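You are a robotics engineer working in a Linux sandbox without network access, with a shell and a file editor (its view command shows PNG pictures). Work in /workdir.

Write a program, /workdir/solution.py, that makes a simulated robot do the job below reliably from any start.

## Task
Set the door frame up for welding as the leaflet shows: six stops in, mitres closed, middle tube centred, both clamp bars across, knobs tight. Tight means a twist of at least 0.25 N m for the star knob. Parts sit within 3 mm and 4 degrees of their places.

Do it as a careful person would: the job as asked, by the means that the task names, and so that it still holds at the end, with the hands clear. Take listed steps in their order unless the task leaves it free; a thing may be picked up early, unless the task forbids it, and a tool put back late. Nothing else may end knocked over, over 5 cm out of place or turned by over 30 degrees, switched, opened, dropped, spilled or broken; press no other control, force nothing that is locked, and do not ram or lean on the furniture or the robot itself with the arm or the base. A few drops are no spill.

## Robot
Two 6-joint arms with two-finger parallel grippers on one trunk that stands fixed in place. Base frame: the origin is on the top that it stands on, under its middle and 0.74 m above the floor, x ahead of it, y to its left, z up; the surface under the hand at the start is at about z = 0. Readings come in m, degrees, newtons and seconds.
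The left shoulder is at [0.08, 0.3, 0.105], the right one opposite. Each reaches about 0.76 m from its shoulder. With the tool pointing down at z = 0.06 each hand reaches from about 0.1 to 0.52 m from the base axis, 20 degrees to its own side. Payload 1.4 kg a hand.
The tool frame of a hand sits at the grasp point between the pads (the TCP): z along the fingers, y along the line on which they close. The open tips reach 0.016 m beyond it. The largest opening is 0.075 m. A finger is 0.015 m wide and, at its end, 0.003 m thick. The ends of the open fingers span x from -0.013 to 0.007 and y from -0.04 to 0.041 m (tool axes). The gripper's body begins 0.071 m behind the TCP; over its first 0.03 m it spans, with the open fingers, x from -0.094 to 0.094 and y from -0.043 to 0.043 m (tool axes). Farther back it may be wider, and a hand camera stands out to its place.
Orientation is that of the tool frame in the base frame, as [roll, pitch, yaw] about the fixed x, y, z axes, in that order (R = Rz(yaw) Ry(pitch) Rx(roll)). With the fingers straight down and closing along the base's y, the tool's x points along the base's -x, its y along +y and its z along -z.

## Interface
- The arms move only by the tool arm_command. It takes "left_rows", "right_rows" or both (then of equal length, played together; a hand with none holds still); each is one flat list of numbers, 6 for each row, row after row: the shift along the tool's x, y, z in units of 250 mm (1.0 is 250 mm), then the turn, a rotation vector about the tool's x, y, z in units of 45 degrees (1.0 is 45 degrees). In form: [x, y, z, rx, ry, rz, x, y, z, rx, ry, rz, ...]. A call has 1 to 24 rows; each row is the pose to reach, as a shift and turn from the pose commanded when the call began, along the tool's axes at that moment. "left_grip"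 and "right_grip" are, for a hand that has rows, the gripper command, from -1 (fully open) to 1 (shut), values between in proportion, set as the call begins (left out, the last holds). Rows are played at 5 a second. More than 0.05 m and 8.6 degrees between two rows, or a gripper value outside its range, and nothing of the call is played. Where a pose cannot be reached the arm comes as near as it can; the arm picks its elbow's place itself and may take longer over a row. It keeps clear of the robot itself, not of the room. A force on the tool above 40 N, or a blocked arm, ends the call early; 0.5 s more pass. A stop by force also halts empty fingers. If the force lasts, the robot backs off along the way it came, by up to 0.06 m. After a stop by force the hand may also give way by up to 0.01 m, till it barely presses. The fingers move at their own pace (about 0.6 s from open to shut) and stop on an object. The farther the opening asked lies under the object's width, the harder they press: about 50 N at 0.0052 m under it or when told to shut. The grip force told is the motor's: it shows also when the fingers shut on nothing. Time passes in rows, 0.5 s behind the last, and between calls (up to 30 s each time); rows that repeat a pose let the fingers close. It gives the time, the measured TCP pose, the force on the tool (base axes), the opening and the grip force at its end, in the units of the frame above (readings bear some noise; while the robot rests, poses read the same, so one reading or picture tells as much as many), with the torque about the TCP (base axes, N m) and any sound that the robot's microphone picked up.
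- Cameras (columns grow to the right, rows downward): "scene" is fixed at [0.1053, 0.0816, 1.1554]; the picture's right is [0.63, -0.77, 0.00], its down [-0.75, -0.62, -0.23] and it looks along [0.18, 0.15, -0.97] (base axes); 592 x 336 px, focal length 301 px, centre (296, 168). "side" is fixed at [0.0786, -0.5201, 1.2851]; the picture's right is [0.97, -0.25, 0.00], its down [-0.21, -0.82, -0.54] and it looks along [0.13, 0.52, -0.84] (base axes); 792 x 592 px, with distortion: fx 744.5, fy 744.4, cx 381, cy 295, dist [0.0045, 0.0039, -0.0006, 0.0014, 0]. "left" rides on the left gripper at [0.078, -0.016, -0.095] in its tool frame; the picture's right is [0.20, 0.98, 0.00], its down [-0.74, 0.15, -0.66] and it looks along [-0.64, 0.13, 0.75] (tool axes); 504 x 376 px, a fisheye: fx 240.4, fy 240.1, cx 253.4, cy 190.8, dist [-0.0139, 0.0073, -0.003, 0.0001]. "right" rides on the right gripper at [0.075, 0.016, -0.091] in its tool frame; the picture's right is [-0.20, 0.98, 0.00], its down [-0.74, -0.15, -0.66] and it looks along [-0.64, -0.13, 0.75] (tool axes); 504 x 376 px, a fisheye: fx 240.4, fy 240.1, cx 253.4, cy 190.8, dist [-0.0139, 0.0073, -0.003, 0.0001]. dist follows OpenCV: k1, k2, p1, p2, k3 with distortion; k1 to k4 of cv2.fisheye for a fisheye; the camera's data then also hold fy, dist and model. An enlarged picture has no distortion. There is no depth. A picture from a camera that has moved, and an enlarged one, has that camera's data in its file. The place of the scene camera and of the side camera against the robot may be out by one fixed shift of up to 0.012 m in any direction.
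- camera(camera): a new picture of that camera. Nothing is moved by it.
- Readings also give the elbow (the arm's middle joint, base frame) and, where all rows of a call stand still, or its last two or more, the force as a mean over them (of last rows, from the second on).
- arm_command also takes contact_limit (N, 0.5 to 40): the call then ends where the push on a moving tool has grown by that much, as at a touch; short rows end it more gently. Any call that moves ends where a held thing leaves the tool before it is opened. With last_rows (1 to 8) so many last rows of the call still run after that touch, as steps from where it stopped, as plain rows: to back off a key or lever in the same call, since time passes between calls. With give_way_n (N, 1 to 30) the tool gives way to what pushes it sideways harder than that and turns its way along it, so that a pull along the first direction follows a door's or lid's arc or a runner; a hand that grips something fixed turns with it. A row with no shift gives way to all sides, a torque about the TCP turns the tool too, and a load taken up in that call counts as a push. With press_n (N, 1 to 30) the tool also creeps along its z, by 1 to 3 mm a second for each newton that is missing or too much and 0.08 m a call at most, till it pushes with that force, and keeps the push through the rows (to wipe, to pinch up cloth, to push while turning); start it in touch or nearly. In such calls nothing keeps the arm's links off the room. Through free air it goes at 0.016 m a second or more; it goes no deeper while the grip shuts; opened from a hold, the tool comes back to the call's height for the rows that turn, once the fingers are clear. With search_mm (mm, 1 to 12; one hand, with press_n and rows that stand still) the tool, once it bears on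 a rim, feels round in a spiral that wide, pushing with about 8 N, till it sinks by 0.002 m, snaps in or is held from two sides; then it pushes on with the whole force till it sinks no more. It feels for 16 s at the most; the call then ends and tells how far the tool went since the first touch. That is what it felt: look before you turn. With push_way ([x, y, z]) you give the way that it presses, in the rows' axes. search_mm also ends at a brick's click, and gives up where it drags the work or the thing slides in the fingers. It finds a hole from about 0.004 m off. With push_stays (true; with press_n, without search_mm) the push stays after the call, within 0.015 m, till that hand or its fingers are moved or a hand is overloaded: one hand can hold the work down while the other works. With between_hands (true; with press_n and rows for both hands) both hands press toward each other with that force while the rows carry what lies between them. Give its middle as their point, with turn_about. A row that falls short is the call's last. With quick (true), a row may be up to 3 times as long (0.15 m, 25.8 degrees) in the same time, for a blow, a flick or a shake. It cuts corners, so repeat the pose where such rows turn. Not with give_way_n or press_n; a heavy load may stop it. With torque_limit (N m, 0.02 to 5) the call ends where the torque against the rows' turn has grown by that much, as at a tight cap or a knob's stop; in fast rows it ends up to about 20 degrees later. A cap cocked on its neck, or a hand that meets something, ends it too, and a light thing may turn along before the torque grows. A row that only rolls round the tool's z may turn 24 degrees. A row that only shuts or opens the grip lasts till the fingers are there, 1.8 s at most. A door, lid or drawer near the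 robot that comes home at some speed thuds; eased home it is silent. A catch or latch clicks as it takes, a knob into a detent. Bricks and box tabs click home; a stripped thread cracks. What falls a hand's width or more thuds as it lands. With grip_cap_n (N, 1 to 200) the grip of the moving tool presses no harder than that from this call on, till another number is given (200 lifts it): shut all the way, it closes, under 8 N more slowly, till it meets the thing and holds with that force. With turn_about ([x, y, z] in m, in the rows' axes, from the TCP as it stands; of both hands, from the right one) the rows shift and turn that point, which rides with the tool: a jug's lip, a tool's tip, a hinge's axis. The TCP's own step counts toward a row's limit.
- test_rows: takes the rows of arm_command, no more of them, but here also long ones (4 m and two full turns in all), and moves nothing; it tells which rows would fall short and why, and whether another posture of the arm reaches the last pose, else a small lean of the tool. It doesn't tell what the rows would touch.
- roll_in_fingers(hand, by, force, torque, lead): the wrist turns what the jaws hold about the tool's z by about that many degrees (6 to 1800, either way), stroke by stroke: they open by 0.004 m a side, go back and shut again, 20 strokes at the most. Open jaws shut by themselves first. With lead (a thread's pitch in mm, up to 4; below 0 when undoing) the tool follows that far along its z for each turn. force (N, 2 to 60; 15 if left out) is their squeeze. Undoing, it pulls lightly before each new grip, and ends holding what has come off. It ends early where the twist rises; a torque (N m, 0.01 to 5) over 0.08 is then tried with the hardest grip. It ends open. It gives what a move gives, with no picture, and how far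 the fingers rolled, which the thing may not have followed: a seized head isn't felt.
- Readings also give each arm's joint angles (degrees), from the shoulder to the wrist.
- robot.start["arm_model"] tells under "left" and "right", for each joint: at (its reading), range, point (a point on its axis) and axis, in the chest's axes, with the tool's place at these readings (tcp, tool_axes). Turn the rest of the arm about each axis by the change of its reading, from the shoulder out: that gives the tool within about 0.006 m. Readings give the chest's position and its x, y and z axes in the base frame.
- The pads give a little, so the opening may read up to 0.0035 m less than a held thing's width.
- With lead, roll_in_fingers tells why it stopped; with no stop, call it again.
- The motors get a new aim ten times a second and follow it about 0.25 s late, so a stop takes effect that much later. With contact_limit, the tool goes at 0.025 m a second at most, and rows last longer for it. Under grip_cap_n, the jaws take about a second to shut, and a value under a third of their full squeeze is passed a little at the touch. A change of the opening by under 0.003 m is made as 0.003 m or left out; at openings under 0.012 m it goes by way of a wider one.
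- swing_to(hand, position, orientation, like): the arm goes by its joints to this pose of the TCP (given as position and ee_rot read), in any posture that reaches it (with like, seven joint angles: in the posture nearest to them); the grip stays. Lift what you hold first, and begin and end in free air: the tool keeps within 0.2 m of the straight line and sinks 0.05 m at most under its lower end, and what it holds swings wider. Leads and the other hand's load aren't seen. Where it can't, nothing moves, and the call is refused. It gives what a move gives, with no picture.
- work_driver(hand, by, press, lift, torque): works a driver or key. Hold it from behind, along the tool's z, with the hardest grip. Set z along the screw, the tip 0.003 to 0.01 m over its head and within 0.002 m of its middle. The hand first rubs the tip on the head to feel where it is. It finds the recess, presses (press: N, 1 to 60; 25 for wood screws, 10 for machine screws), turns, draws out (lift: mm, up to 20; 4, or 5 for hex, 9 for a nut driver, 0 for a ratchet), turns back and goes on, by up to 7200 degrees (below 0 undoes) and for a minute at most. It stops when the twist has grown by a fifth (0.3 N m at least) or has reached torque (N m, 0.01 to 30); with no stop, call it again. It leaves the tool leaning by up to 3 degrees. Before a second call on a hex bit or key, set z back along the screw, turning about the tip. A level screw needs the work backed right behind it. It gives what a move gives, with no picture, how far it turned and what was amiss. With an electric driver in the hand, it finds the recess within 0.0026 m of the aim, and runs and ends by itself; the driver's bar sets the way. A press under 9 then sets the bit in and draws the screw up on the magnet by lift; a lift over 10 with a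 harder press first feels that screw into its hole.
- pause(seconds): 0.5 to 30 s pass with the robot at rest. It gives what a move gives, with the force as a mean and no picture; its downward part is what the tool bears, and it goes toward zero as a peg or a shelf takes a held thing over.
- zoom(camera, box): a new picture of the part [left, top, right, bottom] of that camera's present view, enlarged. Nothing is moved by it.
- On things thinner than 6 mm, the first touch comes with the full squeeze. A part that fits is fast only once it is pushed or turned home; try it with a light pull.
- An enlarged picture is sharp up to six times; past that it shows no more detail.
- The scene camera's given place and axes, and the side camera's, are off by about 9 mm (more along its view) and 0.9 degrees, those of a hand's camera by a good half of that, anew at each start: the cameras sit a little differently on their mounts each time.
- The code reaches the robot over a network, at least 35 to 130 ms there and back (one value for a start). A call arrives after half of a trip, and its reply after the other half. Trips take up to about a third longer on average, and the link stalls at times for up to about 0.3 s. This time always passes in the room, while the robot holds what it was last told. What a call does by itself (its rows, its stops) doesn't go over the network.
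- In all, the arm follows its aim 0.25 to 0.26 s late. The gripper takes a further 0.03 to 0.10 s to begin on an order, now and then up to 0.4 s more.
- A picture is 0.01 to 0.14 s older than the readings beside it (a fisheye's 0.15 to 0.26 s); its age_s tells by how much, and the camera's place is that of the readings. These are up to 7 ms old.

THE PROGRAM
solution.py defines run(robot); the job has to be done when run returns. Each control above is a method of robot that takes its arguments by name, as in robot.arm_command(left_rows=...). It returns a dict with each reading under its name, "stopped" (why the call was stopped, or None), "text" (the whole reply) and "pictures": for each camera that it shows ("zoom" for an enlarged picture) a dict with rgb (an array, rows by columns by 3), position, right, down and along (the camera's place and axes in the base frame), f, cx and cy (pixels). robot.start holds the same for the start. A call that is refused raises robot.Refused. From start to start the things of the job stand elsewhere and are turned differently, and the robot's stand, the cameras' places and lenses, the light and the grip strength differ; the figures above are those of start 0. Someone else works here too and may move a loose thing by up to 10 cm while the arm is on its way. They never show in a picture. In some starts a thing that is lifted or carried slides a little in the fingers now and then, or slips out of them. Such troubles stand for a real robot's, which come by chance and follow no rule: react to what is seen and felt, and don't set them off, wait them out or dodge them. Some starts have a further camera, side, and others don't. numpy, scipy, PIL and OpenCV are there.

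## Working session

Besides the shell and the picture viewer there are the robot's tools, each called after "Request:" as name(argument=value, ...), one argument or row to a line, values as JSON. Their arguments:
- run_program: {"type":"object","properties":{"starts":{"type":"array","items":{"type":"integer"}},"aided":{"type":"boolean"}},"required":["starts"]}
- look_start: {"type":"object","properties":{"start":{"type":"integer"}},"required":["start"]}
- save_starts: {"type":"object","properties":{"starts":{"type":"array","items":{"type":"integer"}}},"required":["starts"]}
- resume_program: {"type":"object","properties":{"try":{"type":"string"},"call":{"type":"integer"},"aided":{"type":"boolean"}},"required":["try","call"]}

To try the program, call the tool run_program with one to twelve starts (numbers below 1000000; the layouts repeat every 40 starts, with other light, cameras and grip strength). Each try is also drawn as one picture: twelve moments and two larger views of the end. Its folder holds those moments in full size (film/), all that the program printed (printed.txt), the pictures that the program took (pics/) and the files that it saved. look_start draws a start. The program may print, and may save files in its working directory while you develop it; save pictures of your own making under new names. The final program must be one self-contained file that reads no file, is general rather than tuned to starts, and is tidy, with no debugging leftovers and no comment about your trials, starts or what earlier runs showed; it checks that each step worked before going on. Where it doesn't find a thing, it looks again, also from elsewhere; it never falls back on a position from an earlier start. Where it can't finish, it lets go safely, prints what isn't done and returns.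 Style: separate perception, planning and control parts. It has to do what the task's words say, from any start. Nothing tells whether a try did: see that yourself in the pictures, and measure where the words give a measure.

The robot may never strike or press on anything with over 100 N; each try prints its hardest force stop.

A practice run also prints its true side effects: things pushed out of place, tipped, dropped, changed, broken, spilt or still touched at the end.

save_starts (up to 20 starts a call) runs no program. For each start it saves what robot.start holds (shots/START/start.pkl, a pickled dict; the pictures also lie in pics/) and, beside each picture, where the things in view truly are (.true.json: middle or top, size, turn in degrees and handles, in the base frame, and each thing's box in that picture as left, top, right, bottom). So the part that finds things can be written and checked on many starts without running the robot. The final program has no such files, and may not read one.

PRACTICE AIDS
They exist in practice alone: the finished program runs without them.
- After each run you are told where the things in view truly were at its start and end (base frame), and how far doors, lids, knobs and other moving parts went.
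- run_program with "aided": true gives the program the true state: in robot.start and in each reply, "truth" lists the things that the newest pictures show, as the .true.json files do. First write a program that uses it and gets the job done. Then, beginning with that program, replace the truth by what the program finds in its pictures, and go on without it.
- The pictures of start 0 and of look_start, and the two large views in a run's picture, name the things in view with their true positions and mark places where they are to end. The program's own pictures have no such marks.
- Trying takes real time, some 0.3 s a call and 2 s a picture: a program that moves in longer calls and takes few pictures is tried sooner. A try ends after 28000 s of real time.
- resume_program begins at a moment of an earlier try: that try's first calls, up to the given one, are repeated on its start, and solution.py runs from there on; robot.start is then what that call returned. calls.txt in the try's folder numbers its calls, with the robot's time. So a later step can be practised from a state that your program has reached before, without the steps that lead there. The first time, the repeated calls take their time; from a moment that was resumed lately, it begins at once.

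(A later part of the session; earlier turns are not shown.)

```bash
cd /workdir && cat tmp/sl.py; echo ------; cat tmp/th.py; echo ------; cat dev/debug.py; ls tmp/*.py
```

```text
exec(open('/workdir/dev/rl.py').read())
np.set_printoptions(linewidth=200,suppress=True,precision=2)
def frame_views(run,call,w,st):
    v,M=overview_before(run,call,st['scene'])
    k=max(c for c,n in M.items() if n.endswith('scene') and c<=call)
    views=[View(pic(run,M[c]),st['scene']) for c in range(k+10,call+1) if c in M]
    frame = apply(w.plate.pose, at_height(oblong(-0.088, 0.088, -0.138, 0.138), 0.015))
    eye=View(dict(st['pics']['scene'],rgb=np.zeros(st['pics']['scene']['rgb'],np.uint8)),st['scene'])
    pixels, size = eye.pixels(frame), eye.size / 6
    counts = np.minimum(np.ceil(np.ptp(pixels, axis=0) / size), 6).astype(int); n=counts.prod()
    first = np.clip((pixels.min(0) + pixels.max(0) - counts * size) / 2, 0, eye.size - counts * size)
    c0=eye.on_level((first+size/2)[None],0.03)
    i=min(range(len(views)-n+1),key=lambda i:norm(views[i].pixels(c0)[0]-views[i].size/2))
    return v,views[i:i+n]
if __name__=='__main__':
  ims=[]
  for a in sys.argv[1:]:
    run,call=a.split(':');call=int(call)
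    w,ms,st=load_ck(run,call);v,views=frame_views(run,call,w,st);others=trunks(ms)
    align_on_plate(views, w, 1 * MM, 0.05, others)
    for p in w.parts:
        if p.seat and p.kind.long:
            around=[*others,*w.bodies(p)];seat=w.seat_pose(p.kind,p.seat)
            near=fit_body(p,views,[2*MM,2*MM,0,0,0,1.5],around,seat[:3,:3])
            far=fit_body(p,views,[15*MM,1*MM,0,0,0,.5],around,seat[:3,:3],searches=3)
            print(call,p.kind.name,p.seat,'near %.2f'%near[1],(inverse(seat)@near[0])[:2,3]*1e3,'far %.2f'%far[1],(inverse(seat)@far[0])[:2,3]*1e3)
    ims.append(overlay(v,[p for p in w.parts if p.seat and p.kind.long],size=480))
  cv2.imwrite('tmp/t.png',np.hstack(ims[:3]))
------
# replay hand sightings offline: th.py RUN:CALL ... (call of the zoom)
exec(open('/workdir/dev/rl.py').read())
import re
np.set_printoptions(linewidth=200,suppress=True,precision=1)
ims=[]
def over(view,body,others,txt):
    im=view.rgb[:,:,::-1].copy();k=400/max(im.shape);im=cv2.resize(im,None,fx=k,fy=k,interpolation=cv2.INTER_AREA);out=np.zeros((400,400,3),np.uint8);out[:im.shape[0],:im.shape[1]]=im[:400,:400]
    for p in view.pixels(visible_marks(body,view,others)[0])*k: cv2.circle(out,tuple(p.round().astype(int).tolist()),1,(0,0,255),-1)
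    return label(out,txt)
for a in sys.argv[1:]:
    run,call=a.split(':');call=int(call)
    ck=max(c for c in (int(f.split('ck_')[1][:-4]) for f in glob.glob(f'/workdir/runs/{run}/ck_*.pkl')) if c<call)
    w,ms,st=load_ck(run,ck);v,M=overview_before(run,ck,st['scene'])
    line=[l for l in open(f'/workdir/runs/{run}/log.txt') if ' move ' in l and int(l.split()[1])<call][-1]
    hand=line.split()[3];at=np.array(re.search(r'at \[([^\]]*)\]',line)[1].split(),float)*MM
    part=min(w.parts,key=lambda p:norm(p.position-at));m=ms[hand];m.fix=np.eye(4)
    A=st['arms'][hand][0];mount=inverse(tool_pose(hand,A['first_posture']))@View(dict(st['pics'][hand],rgb=np.zeros((2,2,3)))).given
    P=pic(run,M[call]);q=joint_angles(hand,View(P).given@inverse(mount));tool=m.tool(q);view=View(P,tool@m.mount)
    others=[Body(finger_shape(40),tool),*w.bodies(part)];t0=time.process_time()
    f0,s0=fit_any_way(part,[view],[4*MM,4*MM,3*MM,0,0,3],others,searches=3)
    f,s=fit_anew(part,view,others);ch=as_step(inverse(part.pose)@f)
    print(a,part.kind.name,'perched',part.perched,'first %.2f anew %.2f'%(s0,s),'core moved',(Part(part.kind,f).core-part.core)*1e3,'turn %.0f'%np.degrees(norm(ch[3:])),'cpu %.1f'%(time.process_time()-t0))
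    ims.append(over(view,Body(part.shape,f),others,'%s %.2f>%.2f'%(a[4:],s0,s)))
ims+=[ims[0]*0]*(-len(ims)%4)
cv2.imwrite('/workdir/tmp/t.png',np.vstack([np.hstack(ims[i:i+4]) for i in range(0,len(ims),4)]))
------
# ---- development hooks
import pickle, time, traceback, builtins
np.set_printoptions(linewidth=200, suppress=True, precision=2)
_LOG = open('log.txt', 'w'); _S = dict(n=0, depth=0, t=0., calls=0, job=None, ims=[], sheet=0)
def log(*a):
    builtins.print('%5.0f %4d' % (_S['t'], _S['calls']), ' ' * _S['depth'], *a, file=_LOG, flush=True)
def print(*a):
    e = __import__('sys').exc_info()[1]
    if e is not None and not isinstance(e, Trouble): log(traceback.format_exc())
    log('PRINT', *a); builtins.print(*a); _S['prints'] = _S.get('prints', 0) + 1
    if _S['prints'] > _S.get('maxprints', 12): raise SystemExit
def _st(T):
    s = as_step(T); return np.r_[s[:3] * 1e3, np.degrees(s[3:])].round(1)
def _wrap(cls, name, before=None, after=None):
    f = getattr(cls, name)
    def g(self, *a, **k):
        if before: log(name, before(self, *a, **k))
        _S['depth'] += 1
        try: r = f(self, *a, **k)
        finally: _S['depth'] -= 1
        if after: log(name, '->', after(self, r, *a, **k))
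        return r
    setattr(cls, name, g)
def _overlay(view, body, others, size=300):
    P = view.pixels(visible_marks(body, view, others)[0]); k = size / view.size.max()
    im = np.zeros((size, size, 3), np.uint8); r = cv2.resize(view.rgb[:, :, ::-1], None, fx=k, fy=k, interpolation=cv2.INTER_AREA); im[:r.shape[0], :r.shape[1]] = r[:size, :size]
    for p in (P + .5) * k - .5: cv2.circle(im, tuple((p * 16).round().astype(int).tolist()), 8, (0, 0, 255), -1, cv2.LINE_AA, 4)
    return im
def _flush():
    ims = _S['ims']
    if not ims: return
    ims += [ims[0] * 0] * (-len(ims) % 5)
    cv2.imwrite('sheet%02d.jpg' % _S['sheet'], np.vstack([np.hstack(ims[i:i + 5]) for i in range(0, len(ims), 5)])); _S['sheet'] += 1; _S['ims'] = []
_fit = fit_body
def fit_body(body, views, spread, others=(), *a, **k):
    p, s = _fit(body, views, spread, others, *a, **k); _S['share'] = s
    if views[0].size.max() < 600 and _S.get('ready') and not _S.get('quiet'):
        name = getattr(getattr(body, 'kind', None), 'name', 'plate'); _S['n'] += 1
        log('fit#%d' % _S['n'], name, 'share %.2f' % s, 'moved', np.r_[(p[:3, 3] - body.position) * 1e3, _st(p @ inverse(body.pose))[3:]].round(1))
        im = _overlay(views[0], Body(body.shape, p), others); cv2.putText(im, '%d %.2f' % (_S['n'], s), (3, 14), 0, .5, (255, 0, 0), 2); _S['ims'].append(im)
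        if len(_S['ims']) == 20: _flush()
    return p, s
def _take_after(self, reply, f=Arm._take):
    f(self, reply); _S['t'] = reply.get('time', 0); self.reply = reply
    for k in reply:
        if 'out of reach' in k: log('SHORT', k, reply[k])
    if reply.get('stopped'): log('STOPPED', reply['stopped'])
    for line in reply.get('text', '').split('\n'):
        if 'sound' in line or 'heard' in line: log('SOUND', line[:200])
Arm._take = _take_after
def _err(arm, T): return 'err', np.r_[(arm.tool - T)[:3, 3] * 1e3, _st(arm.tool @ inverse(T))[3:]].round(1), 'F', arm.reply[arm.hand + '_force']
def _fmt(t): return ' '.join(map(str, t))
_wrap(Arm, 'move_to', after=lambda s, r, T, *a, **k: _fmt(_err(s, T)))
_wrap(Arm, 'settle', after=lambda s, r, T, *a, **k: _fmt((r, *_err(s, T))))
_wrap(Arm, 'set_opening', after=lambda s, r, o, *a, **k: '%.1f w %.1f' % (o * 1e3, s.width * 1e3))
def _h(s, h): return '%s %s %s at %s lean %d gap %d q %s' % (h.hand, h.site.kind.name, h.site.seat, (h.at[:3, 3] * 1e3).round(), angle_between(h.tool[:3, 2], -Z), round((h.opening - h.width) * 1e3), s.models[h.hand].solve(h.tool).round())
_wrap(Job, 'move', before=lambda s, a, b: _h(s, a) + ' ==> ' + _h(s, b))
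_wrap(Job, 'sink', before=lambda *a: '', after=lambda s, r, *a: r)
def _parts(s, *a): return ' '.join('%s%s%s' % (p.kind.name.replace(' ', '')[:5], (p.position * 1e3).round().astype(int).tolist(), '+' if p.seat else '') for p in s.world.parts) + ' n=%d' % len(s.world.parts)
def _seated(s):
    out = []
    for p in s.world.parts:
        if p.seat and p.kind is not STOP:
            seat = s.world.seat_pose(p.kind, p.seat); T = p.pose @ p.kind.twins; T = T[(T[:, :3, 0] @ seat[:3, 0]).argmax()]
            e = np.r_[(inverse(s.world.plate.pose) @ T)[:2, 3] * 1e3, _st(inverse(seat) @ T)[5]]
            out.append('%s(%.1f %.1f %.1f|%.1f)' % (p.kind.name[:3], *e, misfit(p.kind, p.pose, seat) * 1e3))
    return ' '.join(out)
def _loose(s): return ' '.join('%s%s' % (p.kind.name.replace(' ', '')[:5], (p.position * 1e3).round().astype(int).tolist()) for p in s.world.parts if not p.seat)
def _surveyed(s, r):
    now = _loose(s); before = _S.get('loose', ''); _S['loose'] = now
    new = ' '.join(x for x in now.replace(', ', ',').split() if x not in before.replace(', ', ',').split())
    _save(s)
    return 'n=%d new: %s seated: %s' % (len(s.world.parts), new, _seated(s))
_wrap(Job, 'survey', after=_surveyed)
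_KINDS = {k.name: k for k, _ in STEPS}
def _save(job, extra=None):
    w = job.world; fix = lambda d: {k: v for k, v in d.items() if isinstance(v, (np.ndarray, float, int, str, type(None)))}
    st = dict(extra=extra, scene=job.camera.eye.camera, settings={(k.name, n): v for (k, n), v in w.settings.items()}, more=dict(tight=w.tight, failures=w.failures, empty_places=w.empty_places), table=w.table, furn={n: getattr(w, n) and getattr(w, n).pose for n in ('plate', 'rack', 'leaflet', 'wall')},
              parts=[(p.kind.name, fix(vars(p))) for p in w.parts], pics={n: dict(v.picture, rgb=v.rgb.shape) for n, v in [('scene', job.camera.eye)] + [(h, a.eye) for h, a in job.arms.items()]},
              arms={h: (fix(vars(a)), fix(vars(a.model)), a.load and w.parts.index(a.load)) for h, a in job.arms.items()})
    pickle.dump(st, open('ck_%d.pkl' % _S['calls'], 'wb'))
def _restore(robot, blob, calls):
    import base64; st = pickle.loads(base64.b64decode(blob)); _S.update(calls=calls, ready=1)
    start = dict(robot.start); start['pictures'] = {n: dict(p, rgb=np.zeros(p['rgb'], np.uint8)) for n, p in st['pics'].items()}
    for h in HANDS:
        for k, v in (('_position', [.4, 0, .1]), ('_ee_rot', [180, 0, 180]), ('_width', 0), ('_ft_torque', [0, 0, 0]), ('_joint angles', [0] * 7)): start.setdefault(h + k, v)
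    robot.start = start; job = Job(robot); job.ready = True; job.camera = FixedCamera(robot, 'scene'); job.camera.eye.camera = st['scene']; w = job.world = World(st['furn']['plate']); w.table = st['table']
    vars(w).update(st['more']); w.settings.update({(_KINDS[k], n): v for (k, n), v in st['settings'].items()})
    for n, shape in (('rack', RACK), ('leaflet', LEAFLET), ('wall', WALL)):
        if st['furn'][n] is not None: setattr(w, n, Body(shape, st['furn'][n]))
    for name, d in st['parts']: w.parts.append(Part(_KINDS[name], d['pose'])); vars(w.parts[-1]).update(d)
    for h, (a, m, load) in st['arms'].items():
        arm = job.arms[h]; vars(arm).update(a); vars(arm.model).update(m); arm.load = None if load is None else w.parts[load]
    return job, st['extra']
_so = Job.screw_on
def _screw(self, arm, hold):
    _save(self, dict(hand=hold.hand, at=hold.at, grasp=hold.grasp, width=hold.width, opening=hold.opening)); log('screw_on', arm.q, _st(inverse(hold.at) @ arm.load_pose)); return _so(self, arm, hold)
Job.screw_on = _screw
_DATA = []
_pl = Arm._send
def _play(self, commands, **k):
    r0, c0 = self.read, self.command
    try: _pl(self, commands, **k)
    finally: _DATA.append((self.hand, self.load and self.load.kind.name, _S.get('in'), r0, c0, self.read, self.command, self.way.copy(), np.array(commands)[-3:]))
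Arm._send = _play
def _tag(name):
    f = getattr(Arm, name)
    def g(self, *a, **k):
        _S['in'] = name + ('' if k.get('free', True) else '!')
        try: return f(self, *a, **k)
        finally: _S['in'] = None
    setattr(Arm, name, g)
_tag('follow'); _tag('nudge')
_wrap(Job, 'get_ready', after=lambda s, r: (_S.update(ready=1), _fmt((s.world.plate.position, _parts(s))))[1])
_wrap(Job, 'stroke', after=lambda s, r, arm, axis, tool: _fmt((r, 'angle %.0f twist %.2f w %.1f' % (arm.angle_about(axis, tool), arm.twist, arm.width * 1e3))))
_wrap(Job, 'rake', before=lambda s, r: _fmt((r.hand, r.part.kind.name, (r.start[:3, 3] * 1e3).round(), (r.end[:3, 3] * 1e3).round())))
_wrap(Job, 'grip_in_seat', before=lambda *a: '')
_wrap(Job, 'camera_error', after=lambda s, r: r * 1e3)
_wrap(Arm, 'anchor', after=lambda s, r: _fmt((s.hand, s.command - s.read, s.reply.get('stopped'))))
def _permits(self, path, f=Arm.permits):
    r = f(self, path); c = _S.setdefault('perm', [0, 0]); c[int(r)] += 1; return r
Arm.permits = _permits
_pn = plan_next
def plan_next(*a):
    _S['perm'] = [0, 0]; t0 = time.process_time(); r = _pn(*a)
    if sum(_S['perm']) or time.process_time() - t0 > 3: log('planned, search refused/ok', _S['perm'], 'cpu %.0f' % (time.process_time() - t0))
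    return r
_wrap(Job, 'search', before=lambda s, k: k.name)
_TN = dict(zip((k for k, _ in STEPS), ('round stop', 'long frame tube', 'short frame tube', 'middle tube', 'clamp bar', 'star knob')))
def _versus(job, part, T):
    if not _S.get('truth'): return ''
    P = job.world.plate; true_plate = np.r_[(P.position[:2] / .05).round() * .05, PLATE_TOP]; L = inverse(P.pose) @ T
    c = [(norm(t['centre'] - true_plate - L[:3, 3]), t) for t in _S['truth'] if t['name'] == _TN[part.kind]]
    if not c: return ''
    t = min(c, key=lambda e: e[0])[1]; d = t['centre'] - true_plate - L[:3, 3]
    return d * 1e3, (t['yaw'] - heading(L[:3, 0]) + 45) % 90 - 45, L
def _guided(job, r, arm, at, slack):
    v = _versus(job, arm.load, arm.load_pose)
    if not v: return ''
    Rt = (inverse(job.world.plate.pose) @ arm.tool)[:3, :3]
    return 'TRUTH %s %s true-believed %s yaw %.1f tool %s at %s lean %d' % (arm.hand, arm.load.kind.name.replace(' ', '_'), v[0].round(1), v[1], (v[0] @ Rt).round(1), (v[2][:3, 3] * 1e3).round(1), angle_between(arm.tool[:3, 2], -Z))
_wrap(Job, 'guide', after=_guided)
_co = TableMap.colour_of
def _colour_of(self, part, *a):
    c = _co(self, part, *a); _S.setdefault('seatc', []).append('%s%.0f/%.0f' % (part.kind.name[0], 100 * _S['share'], 100 * c)); return c
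TableMap.colour_of = _colour_of
_up = update_parts
def update_parts(*a):
    _S.update(quiet=1, seatc=[]); _up(*a); _S['quiet'] = 0; log('seats', *_S['seatc'])
_cal = calibrate
def calibrate(model, sightings, rest):
    e = _cal(model, sightings, rest); log('calibrate', model.hand, len(sightings), '%.2f' % e, model.zero, model.foot[:3, 3] * 1e3); return e
class _Robot:
    def __init__(self, r): self._r = r
    def __getattr__(self, n):
        v = getattr(self._r, n)
        if n in ('start', 'Refused'): return v
        def g(*a, **k):
            _S['calls'] += 1; r = v(*a, **k)
            if r.get('pictures'): _S['truth'] = r.get('truth'); _S['pic'] = r['pictures']
            return r
        return g
_run = run
def run(robot):
    t0 = time.time()
    try: globals().get('_resume', _run)(_Robot(robot))
    except SystemExit: log('exit')
    except Exception: log(traceback.format_exc()); builtins.print(traceback.format_exc()[-600:])
    log('END real %.0f cpu %.0f' % (time.time() - t0, time.process_time())); _flush(); pickle.dump(_DATA, open('moves.pkl', 'wb'))
tmp/allrests.py
tmp/b1.py
tmp/b2.py
tmp/bars.py
tmp/d34.py
tmp/d86.py
tmp/e1.py
tmp/e2.py
tmp/e3.py
tmp/e4.py
tmp/e5.py
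tmp/e6.py
tmp/e7.py
tmp/ed.py
tmp/fit.py
tmp/grid.py
tmp/k.py
tmp/k120.py
tmp/k121.py
tmp/k122.py
tmp/k123.py
tmp/k2.py
tmp/k3.py
tmp/leaf.py
tmp/leaf2.py
tmp/lib4.py
tmp/mont.py
tmp/nf.py
tmp/o.py
tmp/o1.py
tmp/o2.py
tmp/o3.py
tmp/plain.py
tmp/plates.py
tmp/press.py
tmp/press2.py
tmp/resume.py
tmp/s1.py
tmp/s2.py
tmp/s3.py
tmp/s4.py
tmp/s5.py
tmp/s6.py
tmp/shares.py
tmp/sk.py
tmp/sl.py
tmp/sl2.py
tmp/snap.py
tmp/sub.py
tmp/t.py
tmp/t2.py
tmp/t28.py
tmp/t35.py
tmp/t35b.py
tmp/t37.py
tmp/t39.py
tmp/t4.py
tmp/t_roll.py
tmp/t_roll2.py
tmp/th.py
tmp/tiles.py
tmp/tnp.py
tmp/tplan4.py
tmp/tr.py
tmp/ts.py
tmp/ts2.py
tmp/tw.py
tmp/v1.py
tmp/v2.py
tmp/v3.py
tmp/v4.py
tmp/v47.py
tmp/v47b.py
tmp/v5.py
tmp/v6.py
tmp/v7.py
tmp/x_flip.py
tmp/x_press.py
```

```bash
cd /workdir && cat dev/rl.py; grep -n "long tube" runs/051_start122/log.txt | head -40; sed -n '/ 429 /,/ 487 /p' runs/051_start122/log.txt | cut -c1-190 | head -70; nproc
```

```text
exec(open('/workdir/dev/tplan.py').read().split('if __name__')[0])
import json,time,os
def pic(run,f):
    d=json.load(open(f'/workdir/runs/{run}/pics/{f}.json'));d['rgb']=cv2.imread(f'/workdir/runs/{run}/pics/{f}.png')[:,:,::-1].copy();return d
def names(run): return sorted((os.path.basename(f)[:-5] for f in glob.glob(f'/workdir/runs/{run}/pics/*.json') if 'true' not in f),key=lambda n:int(n.split('_')[0]))
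def first_overview(run):
    N=names(run);i=[k for k,n in enumerate(N) if n.endswith('scene') and not n.startswith('000')][0]
    return View(stitch(pic(run,N[i]),[pic(run,n) for n in N[i+1:i+10]],3))
_KINDS={k.name:k for k,_ in STEPS}
def load_ck(run,call):
    st=pickle.load(open(f'/workdir/runs/{run}/ck_{call}.pkl','rb'));w=World(st['furn']['plate']);w.table=st['table']
    for n,shape in (('rack',RACK),('leaflet',LEAFLET),('wall',WALL)):
        if st['furn'][n] is not None: setattr(w,n,Body(shape,st['furn'][n]))
    for name,d in st['parts']: w.parts.append(Part(_KINDS[name],d['pose'])); vars(w.parts[-1]).update(d)
    vars(w).update(st['more']); w.settings.update({(_KINDS[k], n): v for (k, n), v in st['settings'].items()})
    ms={}
    for h,(a,m,load) in st['arms'].items(): ms[h]=ArmModel(h,None,functools.partial(oracle,ms,h)); vars(ms[h]).update(m)
    return w,ms,st
def overview_before(run,call,camera):
    N=names(run);C=[l.split() for l in open(f'/workdir/runs/{run}/calls.txt')];C=[c for c in C if c and c[0].isdigit() and c[3] in('camera','zoom')]
    N=[n for n in N if not n.startswith('000')];M={int(c[0]):n for c,n in zip(C,N)}
    k=max(c for c,n in M.items() if n.endswith('scene') and c<=call)
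    return View(stitch(pic(run,M[k]),[pic(run,M[k+i]) for i in range(1,10)],3),camera),M
166:  543  429  move left long tube None at [453. 341.  10.] lean 0 gap 16 q [-8. 31. 89. 62. 88. 94.] ==> left long tube row 1 at [301.   8.  34.] lean 0 gap 16 q [ 52.  30.  84.  67.  88. -38.]
168:  554  433   fit#52 long tube share 0.78 moved [-3.5  8.3 -3.7  0.   0.   0.1]
169:  554  433   fit#53 long tube share 0.67 moved [-1.9  0.8 -4.4  0.   0.   0.1]
170:  554  433   fit#54 long tube share 0.66 moved [-1.1 -2.3 -4.6  0.   0.   0.2]
171:  554  433   fit#55 long tube share 0.67 moved [-2.6  3.2 -6.5  0.   0.   0.2]
177:  571  441   fit#56 long tube share 0.77 moved [ 0.7  0.2 -1.8 -0.6  0.3 -0.2]
178:  571  441   fit#57 long tube share 0.63 moved [ 0.5 -2.1 -1.  -2.1  0.2 -0.4]
179:  571  441   fit#58 long tube share 0.50 moved [-0.  -1.   0.8  0.8 -0.2  0.3]
180:  571  441   fit#59 long tube share 0.56 moved [ 0.5  2.1 -0.3 -1.1  0.1 -0.4]
181:  571  441   fit#60 long tube share 0.81 moved [ 0.4  9.6 -1.  -2.9  0.3 -0.5]
182:  571  441   fit#61 long tube share 0.64 moved [ 0.1 -9.9  1.   0.7 -0.2  0.3]
183:  571  441   fit#62 long tube share 0.53 moved [ 0.9 -1.7 -3.  -1.2  0.1 -0.2]
184:  571  441   fit#63 long tube share 0.58 moved [ 0.   5.   1.2 -3.9  0.1 -0.8]
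208:  614  487  move left long tube None at [301.  16.  34.] lean 0 gap 16 q [ 51.  29.  87.  66.  88. -39.] ==> left long tube row 1 at [301.   8.  34.] lean 0 gap 16 q [ 52.  30.  84.  67.  88. -38.]
211:  628  493   fit#71 long tube share 0.80 moved [ 0.3  2.6 -6.4  3.2 -4.1  0.5]
212:  628  493   fit#72 long tube share 0.77 moved [ 0.4  0.1 -9.4  0.5  0.2 -0. ]
213:  628  493   fit#73 long tube share 0.73 moved [ 0.7 -3.9 -9.7  1.2 -1.6  0.1]
214:  628  493   fit#74 long tube share 0.69 moved [ 0.6 -6.  -8.9  3.8 -1.9  0.5]
215:  628  493  PRINT Looking again: a long tube lies otherwise than it seemed.
219:  642  512  move right long tube None at [302.  18.  36.] lean 5 gap 16 q [ 54.  27.  88.  61.  91. -38.] ==> right long tube row 1 at [301.   8.  34.] lean 0 gap 16 q [ 53.  30.  84.  67.  90. -39.]
222:  656  518   fit#76 long tube share 0.81 moved [-1.5  1.9 -7.4 -2.8  2.5  0.5]
223:  656  518   fit#77 long tube share 0.72 moved [-1.6  0.1 -4.  -6.7 -1.7 -0.4]
224:  656  518   fit#78 long tube share 0.62 moved [-1.3  1.6 -7.5 -4.5  1.8  0.2]
225:  656  518   fit#79 long tube share 0.68 moved [-1.3  1.4 -7.8 -3.9  0.9  0.3]
226:  656  518  PRINT Looking again: a long tube lies otherwise than it seemed.
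230:  670  537  move left long tube None at [383. 310.  10.] lean 10 gap 16 q [  1.  16. 108.  58.  98.  92.] ==> left long tube row 4 at [407.   8.  34.] lean 10 gap 16 q [ 39.  41.  66.  69.  80. -51.]
232:  684  541   fit#80 long tube share 0.74 moved [-1.4  1.8 -1.   0.   0.   0.3]
233:  684  541   fit#81 long tube share 0.60 moved [-2.1 -1.5 -2.8  0.   0.  -0.1]
234:  684  541   fit#82 long tube share 0.52 moved [-2.1 -0.5 -3.   0.   0.  -0.1]
235:  684  541   fit#83 long tube share 0.59 moved [-3.1 -0.4 -7.1  0.   0.  -0.3]
241:  700  550   fit#84 long tube share 0.79 moved [ 0.   2.2 -0.8 -1.2  0.2 -0.3]
242:  700  550   fit#85 long tube share 0.65 moved [ 0.4  0.7 -2.1 -0.7 -0.1 -0.2]
243:  700  550   fit#86 long tube share 0.54 moved [ 0.5  1.2 -2.2 -0.8 -0.1 -0.1]
244:  700  550   fit#87 long tube share 0.46 moved [ 0.5  3.2 -2.3 -0.4 -0.  -0.1]
245:  700  550   fit#88 long tube share 0.79 moved [-0.   2.2 -0.8 -1.2  0.3 -0.3]
246:  700  550   fit#89 long tube share 0.65 moved [ 0.6 -2.5 -2.9 -0.6 -0.1 -0.1]
247:  700  550   fit#90 long tube share 0.61 moved [ 0.5  6.8 -2.4 -1.2 -0.1 -0.2]
248:  700  550   fit#91 long tube share 0.50 moved [ 0.6  5.7 -2.1  0.9 -0.2  0. ]
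275:  778  625  rake right long tube [292. 141.  45.] [292. 101.  45.]
278:  801  632   fit#101 long tube share 0.92 moved [0.7 0.7 1.3 2.2 7.1 0.6]
  543  429   seats s85/100 s87/100 s87/100 s87/100 s99/100 s85/100
  543  429  survey -> n=15 new: short[262,236,10] seated: 
  543  429  move left long tube None at [453. 341.  10.] lean 0 gap 16 q [-8. 31. 89. 62. 88. 94.] ==> left long tube row 1 at [301.   8.  34.] lean 0 gap 16 q [ 52.  30.  84.  67.  88. -38.
  547  430   set_opening -> 36.0 w 35.7
  554  433   fit#52 long tube share 0.78 moved [-3.5  8.3 -3.7  0.   0.   0.1]
  554  433   fit#53 long tube share 0.67 moved [-1.9  0.8 -4.4  0.   0.   0.1]
  554  433   fit#54 long tube share 0.66 moved [-1.1 -2.3 -4.6  0.   0.   0.2]
  554  433   fit#55 long tube share 0.67 moved [-2.6  3.2 -6.5  0.   0.   0.2]
  557  434   move_to -> err [-0.8 -3.9  0.9  0.   0.1 -0.4] F [1.0, -0.6, 1.8]
  558  435   settle -> True err [-1.4  1.3 -1.3 -0.   0.4  0.1] F [-0.2, -0.7, 0.7]
  560  436   move_to -> err [-0.8  1.2  1.1  0.   0.1  0.1] F [0.9, 0.6, 1.0]
  560  436   settle -> True err [-0.8  1.2  1.1  0.   0.1  0.1] F [0.9, 0.6, 1.0]
  561  437   set_opening -> 0.0 w 19.8
  571  441   fit#56 long tube share 0.77 moved [ 0.7  0.2 -1.8 -0.6  0.3 -0.2]
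  571  441   fit#57 long tube share 0.63 moved [ 0.5 -2.1 -1.  -2.1  0.2 -0.4]
  571  441   fit#58 long tube share 0.50 moved [-0.  -1.   0.8  0.8 -0.2  0.3]
  571  441   fit#59 long tube share 0.56 moved [ 0.5  2.1 -0.3 -1.1  0.1 -0.4]
  571  441   fit#60 long tube share 0.81 moved [ 0.4  9.6 -1.  -2.9  0.3 -0.5]
  571  441   fit#61 long tube share 0.64 moved [ 0.1 -9.9  1.   0.7 -0.2  0.3]
  571  441   fit#62 long tube share 0.53 moved [ 0.9 -1.7 -3.  -1.2  0.1 -0.2]
  571  441   fit#63 long tube share 0.58 moved [ 0.   5.   1.2 -3.9  0.1 -0.8]
  571  442   fit#64 plate share 0.92 moved [-0.8 -0.5  0.5 -0.   0.2 -0.2]
  571  442   sink 
  574  443    move_to -> err [ 0.9 -0.2  1.6 -0.2  0.   0.4] F [0.5, 0.3, 0.2]
  580  449      fit#65 plate share 0.87 moved [ 0.2 -0.6  0.  -0.1  0.  -0.1]
  580  449     settle -> True err [-0.3  0.1 -0.6 -0.4 -0.   0.1] F [2.2, -2.4, -0.3]
  580  449    guide -> 
  582  450    move_to -> err [ 0.2  0.2 -1.5  0.   0.2  0.2] F [0.3, -0.1, -0.1]
  587  455      fit#66 plate share 0.88 moved [ 0.1  0.1  0.1  0.  -0.1  0. ]
  587  455     settle -> True err [-0.2  0.2  0.5 -0.6 -0.1 -0. ] F [2.5, -3.1, -0.9]
  587  455    guide -> 
  588  456    move_to -> err [ 0.2  0.4 -2.2 -0.2  0.1  0.1] F [1.2, -0.5, 0.4]
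  591  459      fit#67 plate share 0.86 moved [-0.5 -0.  -0.4  0.1  0.1 -0. ]
  592  461      fit#68 plate share 0.88 moved [ 0.2  0.2  0.1  0.  -0.   0. ]
  596  465      fit#69 plate share 0.89 moved [-0.2  0.7  0.4  0.1  0.1  0. ]
  596  465     settle -> True err [ 0.2 -0.1 -1.  -0.5  0.  -0.1] F [1.4, -1.3, -0.5]
  596  465    guide -> 
  596  465   sink -> True
  598  466   set_opening -> 36.0 w 35.7
  600  467   move_to -> err [10.2  1.3 -0.3 -0.2 -1.6  0.3] F [5.8, -3.4, -0.1]
  602  468   move_to -> err [ 0.5 -0.8  2.4 -0.1 -0.4 -0. ] F [-3.4, 2.5, -0.8]
  614  473   anchor -> left [ 0.05 -0.1   0.28 -0.18  0.13  0.14] None
  614  487   seats s68/100 s70/100 s90/100 s89/100 s99/100 s87/100 l79/100
2
```

```bash
cd /workdir && cat src/50_control.py src/30_view.py
```

```text
# ======================================================================================
# Control
# ======================================================================================

class Stopped(Trouble):
    """The robot ended a move early."""


def fewest_joints(J, error, scatter):
    """Joint changes that take most of an error away, using no joint whose scatter costs more than it gains."""
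    best = (np.inf, None)
    for used in itertools.product((False, True), repeat=6):
        part = J * used
        change = np.linalg.solve(part.T @ part + 0.5 * np.eye(6), part.T @ error)
        effort = 0.4 * ((part * scatter) ** 2).sum() + 0.1 * sum(used) + 0.5 * change @ change
        cost = ((error - part @ change) ** 2).sum() + effort
        if any(used) and cost < best[0]:
            best = (cost, change)
    return best[1]


class Arm:
    """Drives one arm by its joints and makes up for their friction and backlash.

    A joint trails its command by a lag that depends on the way it last moved, and the link
    trails the motor by the backlash. Joint angles in and out of this class are the links'.
    """
    LAG = np.array([[-0.42, -1.25, -1.40, -1.35, -1.0, -0.75], [0.42, 1.15, 0.90, 1.30, 1.0, 0.75]])
    BACKLASH = np.array([0.135, 0.07, 0.04, 0.07, 0.15, 0.065])
    BREAKAWAY = np.array([0.25, 0.35, 0.30, 0.35, 0.30, 0.25])      # what a pulse needs beyond the lag
    SCATTER = np.array([0.10, 0.20, 0.27, 0.20, 0.10, 0.10])        # how far a pulse misses its aim
    REST = 0.75                                                     # share of the lag kept at rest
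    ROW_SHIFT, ROW_TURN = 0.042, np.radians(7.8)

    def __init__(self, robot, hand):
        self.robot, self.hand = robot, hand
        self.read, self.play = np.zeros(6), np.zeros(6)     # the motors' angles, and the links' against them
        self._take(robot.start)
        self.eye = View(robot.start['pictures'][hand])
        self.model = ArmModel(hand, inverse(self.read_pose) @ self.eye.given, self.permits)
        self.lag, self.breakaway = self.LAG.copy(), np.tile(self.BREAKAWAY, (2, 1))
        self.way, self.command, self.first_posture = np.ones(6), self.read, self.read
        self.load = None            # the part in the fingers
        self.held = None            # its pose in the tool frame

    # ---- state

    def _take(self, reply):
        rotation = Rotation.from_euler('xyz', reply[self.hand + '_ee_rot'], degrees=True).as_matrix()
        self.read_pose = pose(reply[self.hand + '_position'], rotation)
        read = joint_angles(self.hand, self.read_pose)
        if not np.isfinite(read).all():
            read = np.delete(np.array(reply[self.hand + '_joint angles'], float), 2)
        self.read, self.play = read, np.clip(self.play - 0.7 * (read - self.read), -self.BACKLASH, self.BACKLASH)
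        self.width, self.twist = reply[self.hand + '_width'], abs(reply[self.hand + '_ft_torque'][2])

    @property
    def q(self):
        return self.read + self.play

    @property
    def tool(self):
        return self.model.tool(self.q)

    @property
    def load_pose(self):
        return self.tool @ self.held

    @property
    def holding(self):
        return self.load is not None and self.width > 0.006

    @property
    def parked(self):
        return abs(self.q - PARKED).max() < 4

    @property
    def fingers(self):
        return Body(finger_shape(round(self.width / MM)), self.tool)

    @staticmethod
    def _friction(q):
        """How the friction scales with the posture: the shoulder's grows with the reach."""
        scale = np.ones(6)
        scale[1] = 0.5 + 0.66 * np.sin(np.radians(q[1])) + 0.35 * np.sin(np.radians(q[1] + q[2] - ELBOW_BEND))
        return np.maximum(scale, 0.5)

    def _command_for(self, q, share=1.0):
        lag = np.where(self.way > 0, self.lag[1], self.lag[0]) * self._friction(q)
        return q + self.BACKLASH * self.way + share * lag

    # ---- calls

    def anchor(self):
        """Commands the arm to where it is, so that it is known from where the relative rows count."""
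        q = self.command = np.clip(self.read, JOINT_MIN + 1, JOINT_MAX - 1)
        T = tool_pose(self.hand, q)
        with contextlib.suppress(self.robot.Refused):
            self._take(self.robot.swing_to(
                hand=self.hand, position=T[:3, 3].tolist(), like=np.insert(q, 2, 0).tolist(),
                orientation=Rotation.from_matrix(T[:3, :3]).as_euler('xyz', degrees=True).tolist()))

    def _rows(self, commands):
        steps = as_step(inverse(tool_pose(self.hand, self.command)) @ tool_pose(self.hand, commands))
        for before, rotation in zip(steps[:, 3:], steps[1:, 3:]):
            if norm(rotation - before) > np.pi:     # keeps the turns counting on past half a circle
                rotation -= 2 * np.pi * unit(rotation)
        return {self.hand + '_rows': (steps / np.repeat([0.25, np.pi / 4], 3)).ravel().tolist()}

    def _send(self, commands, **options):
        """Plays joint commands as rows, split where a row or a call would be too long."""
        joints = [self.command]
        for q in np.clip(commands, JOINT_MIN + 0.3, JOINT_MAX - 0.3):
            for count in itertools.count(1):
                between = np.linspace(joints[-1], q, count + 1)
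                T = tool_pose(self.hand, between)
                steps = as_step(inverse(T[:-1]) @ T[1:])
                if norm(steps[:, :3]).max() < self.ROW_SHIFT and norm(steps[:, 3:]).max() < self.ROW_TURN:
                    break
            joints += list(between[1:])
        joints = np.array(joints[1:])
        for batch in np.array_split(joints, -(-len(joints) // 18)):
            try:
                reply = self.robot.arm_command(**self._rows(batch), **options)
            except self.robot.Refused as refusal:
                raise Trouble('a move was refused') from refusal
            self._take(reply)
            self.command = batch[-1]
            if reply['stopped'] or 'out of reach' in reply['text']:
                self.anchor()
            if reply['stopped']:
                raise Stopped(reply['stopped'])
            if 'would meet' in reply['text']:
                raise Trouble('the robot is in its own way')

    def permits(self, path):
        """Asks the robot, without moving, whether it would let the arm go through some postures."""
        legs = np.diff(np.r_[[self.q], path], axis=0)
        lengths = abs(legs).max(1) + 1e-6
        counts = 1 + (lengths / lengths.sum() * (24 - len(legs))).astype(int)
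        commands = np.concatenate([np.linspace(end - leg, end, count + 1)[1:] + np.clip(4 * leg, *1.3 * self.LAG)
                                   for end, leg, count in zip(path, legs, counts)])
        try:
            reply = self.robot.test_rows(**self._rows(np.clip(commands, JOINT_MIN + 1, JOINT_MAX - 1)))
        except self.robot.Refused:
            return True
        return 'would meet' not in reply['text']

    # ---- moves

    def follow(self, path, free=True, **options):
        """Moves through joint angles; in free air the joints' lags are learnt from the outcome."""
        last, command, commands, travel = self.q, self.command, [], np.zeros(6)
        for q in path:
            moving, before = abs(q - last) > 0.08, self.way
            self.way = np.where(moving, np.sign(q - last), self.way)
            if (self.way != before).any() or not commands:
                commands.append(np.where(moving & ((self.way != before) | (not commands)),
                                         self._command_for(last, self.REST), command))
            command = np.where(moving, self._command_for(q), command)
            commands.append(command)
            travel = travel * (self.way == before) + moving * abs(q - last)
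            last = np.where(moving, q, last)
        self._send(commands + [command], **options)
        self.play = np.where(travel > 0.6, -self.BACKLASH * self.way, self.play)
        if free:
            seen = (self.command - self.read) / self._friction(self.read)
            for joint in np.flatnonzero(travel > 0.8):
                side = int(self.way[joint] > 0)
                usual = self.LAG[side, joint]
                self.lag[side, joint] += 0.3 * (np.clip(seen[joint], usual - 0.8, usual + 0.8) - self.lag[side, joint])

    def move_to(self, tool, step=0.012, **options):
        self.follow(straight(self.model, self.tool, tool, step), **options)

    def rise(self):
        """Goes straight up to the hover, as far as the arm reaches."""
        path = self.model.solve(raised(self.tool, np.linspace(0, HOVER, 5)[1:]))
        self.follow(path[np.isfinite(path).all(1)])

    def angle_about(self, axis, tool):
        """How far the tool has gone clockwise from a pose about the z of another."""
        return -heading((inverse(axis) @ self.tool @ inverse(tool) @ axis)[:3, 0])

    def circle(self, axis, tool, angle, step=4, **options):
        """Goes round the z of one pose until the tool stands clockwise by an angle from another."""
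        now = self.angle_about(axis, tool)
        angles = np.linspace(now, angle, int(abs(angle - now) / step) + 2)[1:]
        path = self.model.solve(axis @ turn(Z, -angles) @ inverse(axis) @ tool)
        if not np.isfinite(path).all():
            raise Trouble('a place is out of reach')
        self.follow(path, **options)

    def nudge(self, change):
        """Moves joints by fractions of a degree: a short pulse breaks each loose, friction stops it."""
        before, moving = self.q, change != 0
        self.way = np.where(moving, np.sign(change), self.way)
        side, joints = (self.way > 0).astype(int), np.arange(6)
        rest = np.where(moving, self._command_for(before, self.REST), self.command)
        pulse = self._command_for(before + 1.2 * change) + self.way * self.breakaway[side, joints]
        after = self._command_for(before + change, self.REST)
        self._send([rest, np.where(moving, pulse, rest), np.where(moving, after, rest)])
        short = (change - (self.q - before)) * self.way
        self.breakaway[side, joints] += moving * np.clip(0.6 * short, -0.15, 0.15)
        self.breakaway = np.clip(self.breakaway, -0.3, 0.9)

    def settle(self, target, point=None, shift=0.5 * MM, height=MM, lean=0.6, spin=0.4, rounds=20, sight=None):
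        """Brings the tool to a pose, judged at a point that rides with it. Tells whether it got there.

        The function sight, if given, corrects the arm's model before the pose counts as reached.
        """
        point = target[:3, 3] if point is None else point
        scale, confirmed = np.array([shift, shift, height, lean, lean, spin]), sight is None
        for _ in range(rounds):
            wanted = target @ inverse(self.tool)
            here = apply(inverse(wanted), point[None])[0]
            error = np.r_[point - here, np.degrees(as_step(wanted)[3:])] / scale
            if max(norm(error[:2]), abs(error[2]), norm(error[3:5]), abs(error[5])) > 1:
                J = self.model.jacobian(self.q, here) / scale[:, None]
                self.nudge(np.clip(fewest_joints(J, error, self.SCATTER), -2, 2))
                confirmed = sight is None
            elif confirmed:
                return True
            else:
                sight()
                confirmed = True
        return False

    def carry_to(self, at, step=0.012, **options):
        self.move_to(at @ inverse(self.held), step, **options)

    def settle_load(self, at, **precision):
        return self.settle(at @ inverse(self.held), at[:3, 3], **precision)

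    def set_opening(self, opening, rows=4, **options):
        self._send([self.command] * rows, **{self.hand + '_grip': 1 - 2 * min(opening / FULL_OPENING, 1)}, **options)

    def grip(self, part, hold):
        """Shuts the fingers on a part, which they centre and turn to lie along them."""
        self.set_opening(0)
        self.load = part
        off = as_step(inverse(self.tool) @ part.pose @ hold.grasp)
        self.held = small_move(off * [1, 0, 1, 0, 1, 0]) @ inverse(hold.grasp)
        if abs(self.width + 1.5 * MM - hold.width) > 6 * MM:
            self.release(hold.opening, part.pose)
            raise Trouble(f'the fingers missed a {part.kind.name}')

    def release(self, opening, at):
        self.load.pose, self.load = at, None
        self.set_opening(opening)

    # ---- pictures

    def look(self, points=None, margin=0):
        """A picture from the hand: the whole, or enlarged round some points."""
        camera = self.eye.camera = self.tool @ self.model.mount
        if points is None:
            picture = self.robot.camera(camera=self.hand)['pictures'][self.hand]
        else:
            pixels, border = self.eye.pixels(points), margin / self.eye.pixel_size(points).mean()
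            low = np.clip(pixels.min(0) - border, 0, self.eye.size - 20)
            high = np.clip(pixels.max(0) + border, low + 20, self.eye.size)
            picture = self.robot.zoom(camera=self.hand, box=[*map(float, low), *map(float, high)])['pictures']['zoom']
        return View(picture, camera)


class FixedCamera:
    """Takes enlarged pictures with a camera that overlooks the table."""

    def __init__(self, robot, name):
        self.robot, self.name, self.eye = robot, name, View(robot.start['pictures'][name])

    def _zoom(self, corner, size):
        return self.robot.zoom(camera=self.name, box=np.r_[corner, corner + size].tolist())['pictures']['zoom']

    def overview(self, tiles=3):
        """A sharp picture of all that it sees."""
        whole, size = self.robot.camera(camera=self.name)['pictures'][self.name], self.eye.size / tiles
        pictures = [self._zoom(corner * size, size) for corner in lattice(range(tiles), range(tiles))]
        return View(stitch(whole, pictures, tiles), self.eye.camera)

    def close_ups(self, points):
        """The sharpest pictures that it gives of some points, in tiles."""
        pixels, size = self.eye.pixels(points), self.eye.size / 6
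        counts = np.minimum(np.ceil(np.ptp(pixels, axis=0) / size), 6).astype(int)
        first = np.clip((pixels.min(0) + pixels.max(0) - counts * size) / 2, 0, self.eye.size - counts * size)
        corners = first + lattice(*map(range, counts)) * size
        return [View(self._zoom(corner, size), self.eye.camera) for corner in corners]


# ======================================================================================
# Perception
# ======================================================================================

class View:
    """A picture with its camera. The pose's x is the picture's right, y its down, z its view."""

    def __init__(self, picture, camera=None):
        self.picture, self.rgb = picture, picture['rgb']
        axes = np.stack([picture['right'], picture['down'], picture['along']], 1)
        self.given = pose(picture['position'], Rotation.from_matrix(axes).as_matrix())
        self.camera = self.given if camera is None else camera
        self.focal = np.array([picture['f'], picture.get('fy', picture['f'])])
        self.centre = np.array([picture['cx'], picture['cy']]) - 0.5
        self.size = np.array(self.rgb.shape[1::-1])
        self.fisheye = picture['dist'] if picture.get('model') == 'fisheye' else None

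    @property
    def eye(self):
        return self.camera[:3, 3]

    def tones(self):
        """Brightness and two colour differences, against the picture's usual brightness."""
        rgb = cv2.GaussianBlur(self.rgb.astype(np.float32), (0, 0), 0.8) / (np.median(self.rgb) + 10)
        return (rgb @ np.array([[1, 3, 2], [1, -3, 2], [1, 0, -4]]) / 3).astype(np.float32)

    def _bend(self, angle):
        return np.polyval(np.r_[self.fisheye[::-1], 1], angle ** 2)

    def pixels(self, points):
        local = (points - self.eye) @ self.camera[:3, :3]
        if self.fisheye is None:
            flat = local[..., :2] / np.maximum(local[..., 2:], 1e-3)
        else:
            angle = np.arctan2(norm(local[..., :2]), local[..., 2])
            flat = unit(local[..., :2]) * (angle * self._bend(angle))[..., None]
        return self.centre + self.focal * flat

    def rays(self, pixels):
        """The directions in which pixels look."""
        flat = (np.asarray(pixels, float) - self.centre) / self.focal
        if self.fisheye is None:
            return unit(at_height(flat, 1)) @ self.camera[:3, :3].T
        angle = norm(flat)
        for _ in range(3):
            angle = norm(flat) / self._bend(angle)
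        local = np.concatenate([unit(flat) * np.sin(angle)[..., None], np.cos(angle)[..., None]], -1)
        return local @ self.camera[:3, :3].T

    def on_level(self, pixels, z):
        """Where the pixels' rays meet the level z."""
        rays = self.rays(pixels)
        return self.eye + rays * ((z - self.eye[2]) / np.minimum(rays[..., 2:], -1e-3))

    def shows(self, pixels, border=2):
        return ((pixels >= border) & (pixels <= self.size - 1 - border)).all(-1)

    def pixel_size(self, points):
        return norm(points - self.eye) / self.focal[0]


def sample(image, pixels):
    """Image values at pixels (rows x columns x 2)."""
    pixels = pixels.astype(np.float32)
    return cv2.remap(image, pixels[..., 0], pixels[..., 1], cv2.INTER_LINEAR, borderMode=cv2.BORDER_REPLICATE)


def robust_solve(misses, spread, scale, rounds):
    """Gauss-Newton fit of unknowns with given spreads that plays down misses over scale.

    The function misses sets the unknowns as it goes. Returns its last result.
    """
    spread = np.asarray(spread, float)
    x, left = np.zeros(len(spread)), misses(0 * spread)
    for index in range(rounds):
        if index < 4:
            J = np.stack([misses(x + step) - left for step in np.diag(spread * 1e-3)], 1) * 1e3
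        weight = 1 / (1 + (left / (scale * (20 if index == 0 else 1))) ** 2)
        stiffness = J.T @ (J * weight[:, None]) + np.eye(len(x))
        x = x - spread * np.linalg.solve(stiffness, J.T @ (weight * left) + x / spread)
        left = misses(x)
    return left


def stitch(whole, tiles, scale):
    """One large picture from enlarged tiles of a camera's picture, evened out in brightness."""
    size = np.array(whole['rgb'].shape[1::-1]) * scale
    big = dict(whole, f=whole['f'] * scale, cx=whole['cx'] * scale, cy=whole['cy'] * scale)
    coarse = cv2.resize(whole['rgb'], tuple(size))
    big['rgb'] = coarse.copy()
    for tile in tiles:
        ratio = big['f'] / tile['f']
        move = np.array([[ratio, 0, big['cx'] - 0.5 - ratio * (tile['cx'] - 0.5)],
                         [0, ratio, big['cy'] - 0.5 - ratio * (tile['cy'] - 0.5)]])
        placed = cv2.warpAffine(tile['rgb'], move, tuple(size), borderMode=cv2.BORDER_REPLICATE)
        mask = np.ones(tile['rgb'].shape[:2], np.uint8)
        covered = cv2.warpAffine(mask, move, tuple(size), flags=cv2.INTER_NEAREST) > 0
        gain = coarse[covered].mean(0) / placed[covered].mean(0)
        big['rgb'][covered] = np.minimum(placed[covered] * gain, 255)
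    return big
```

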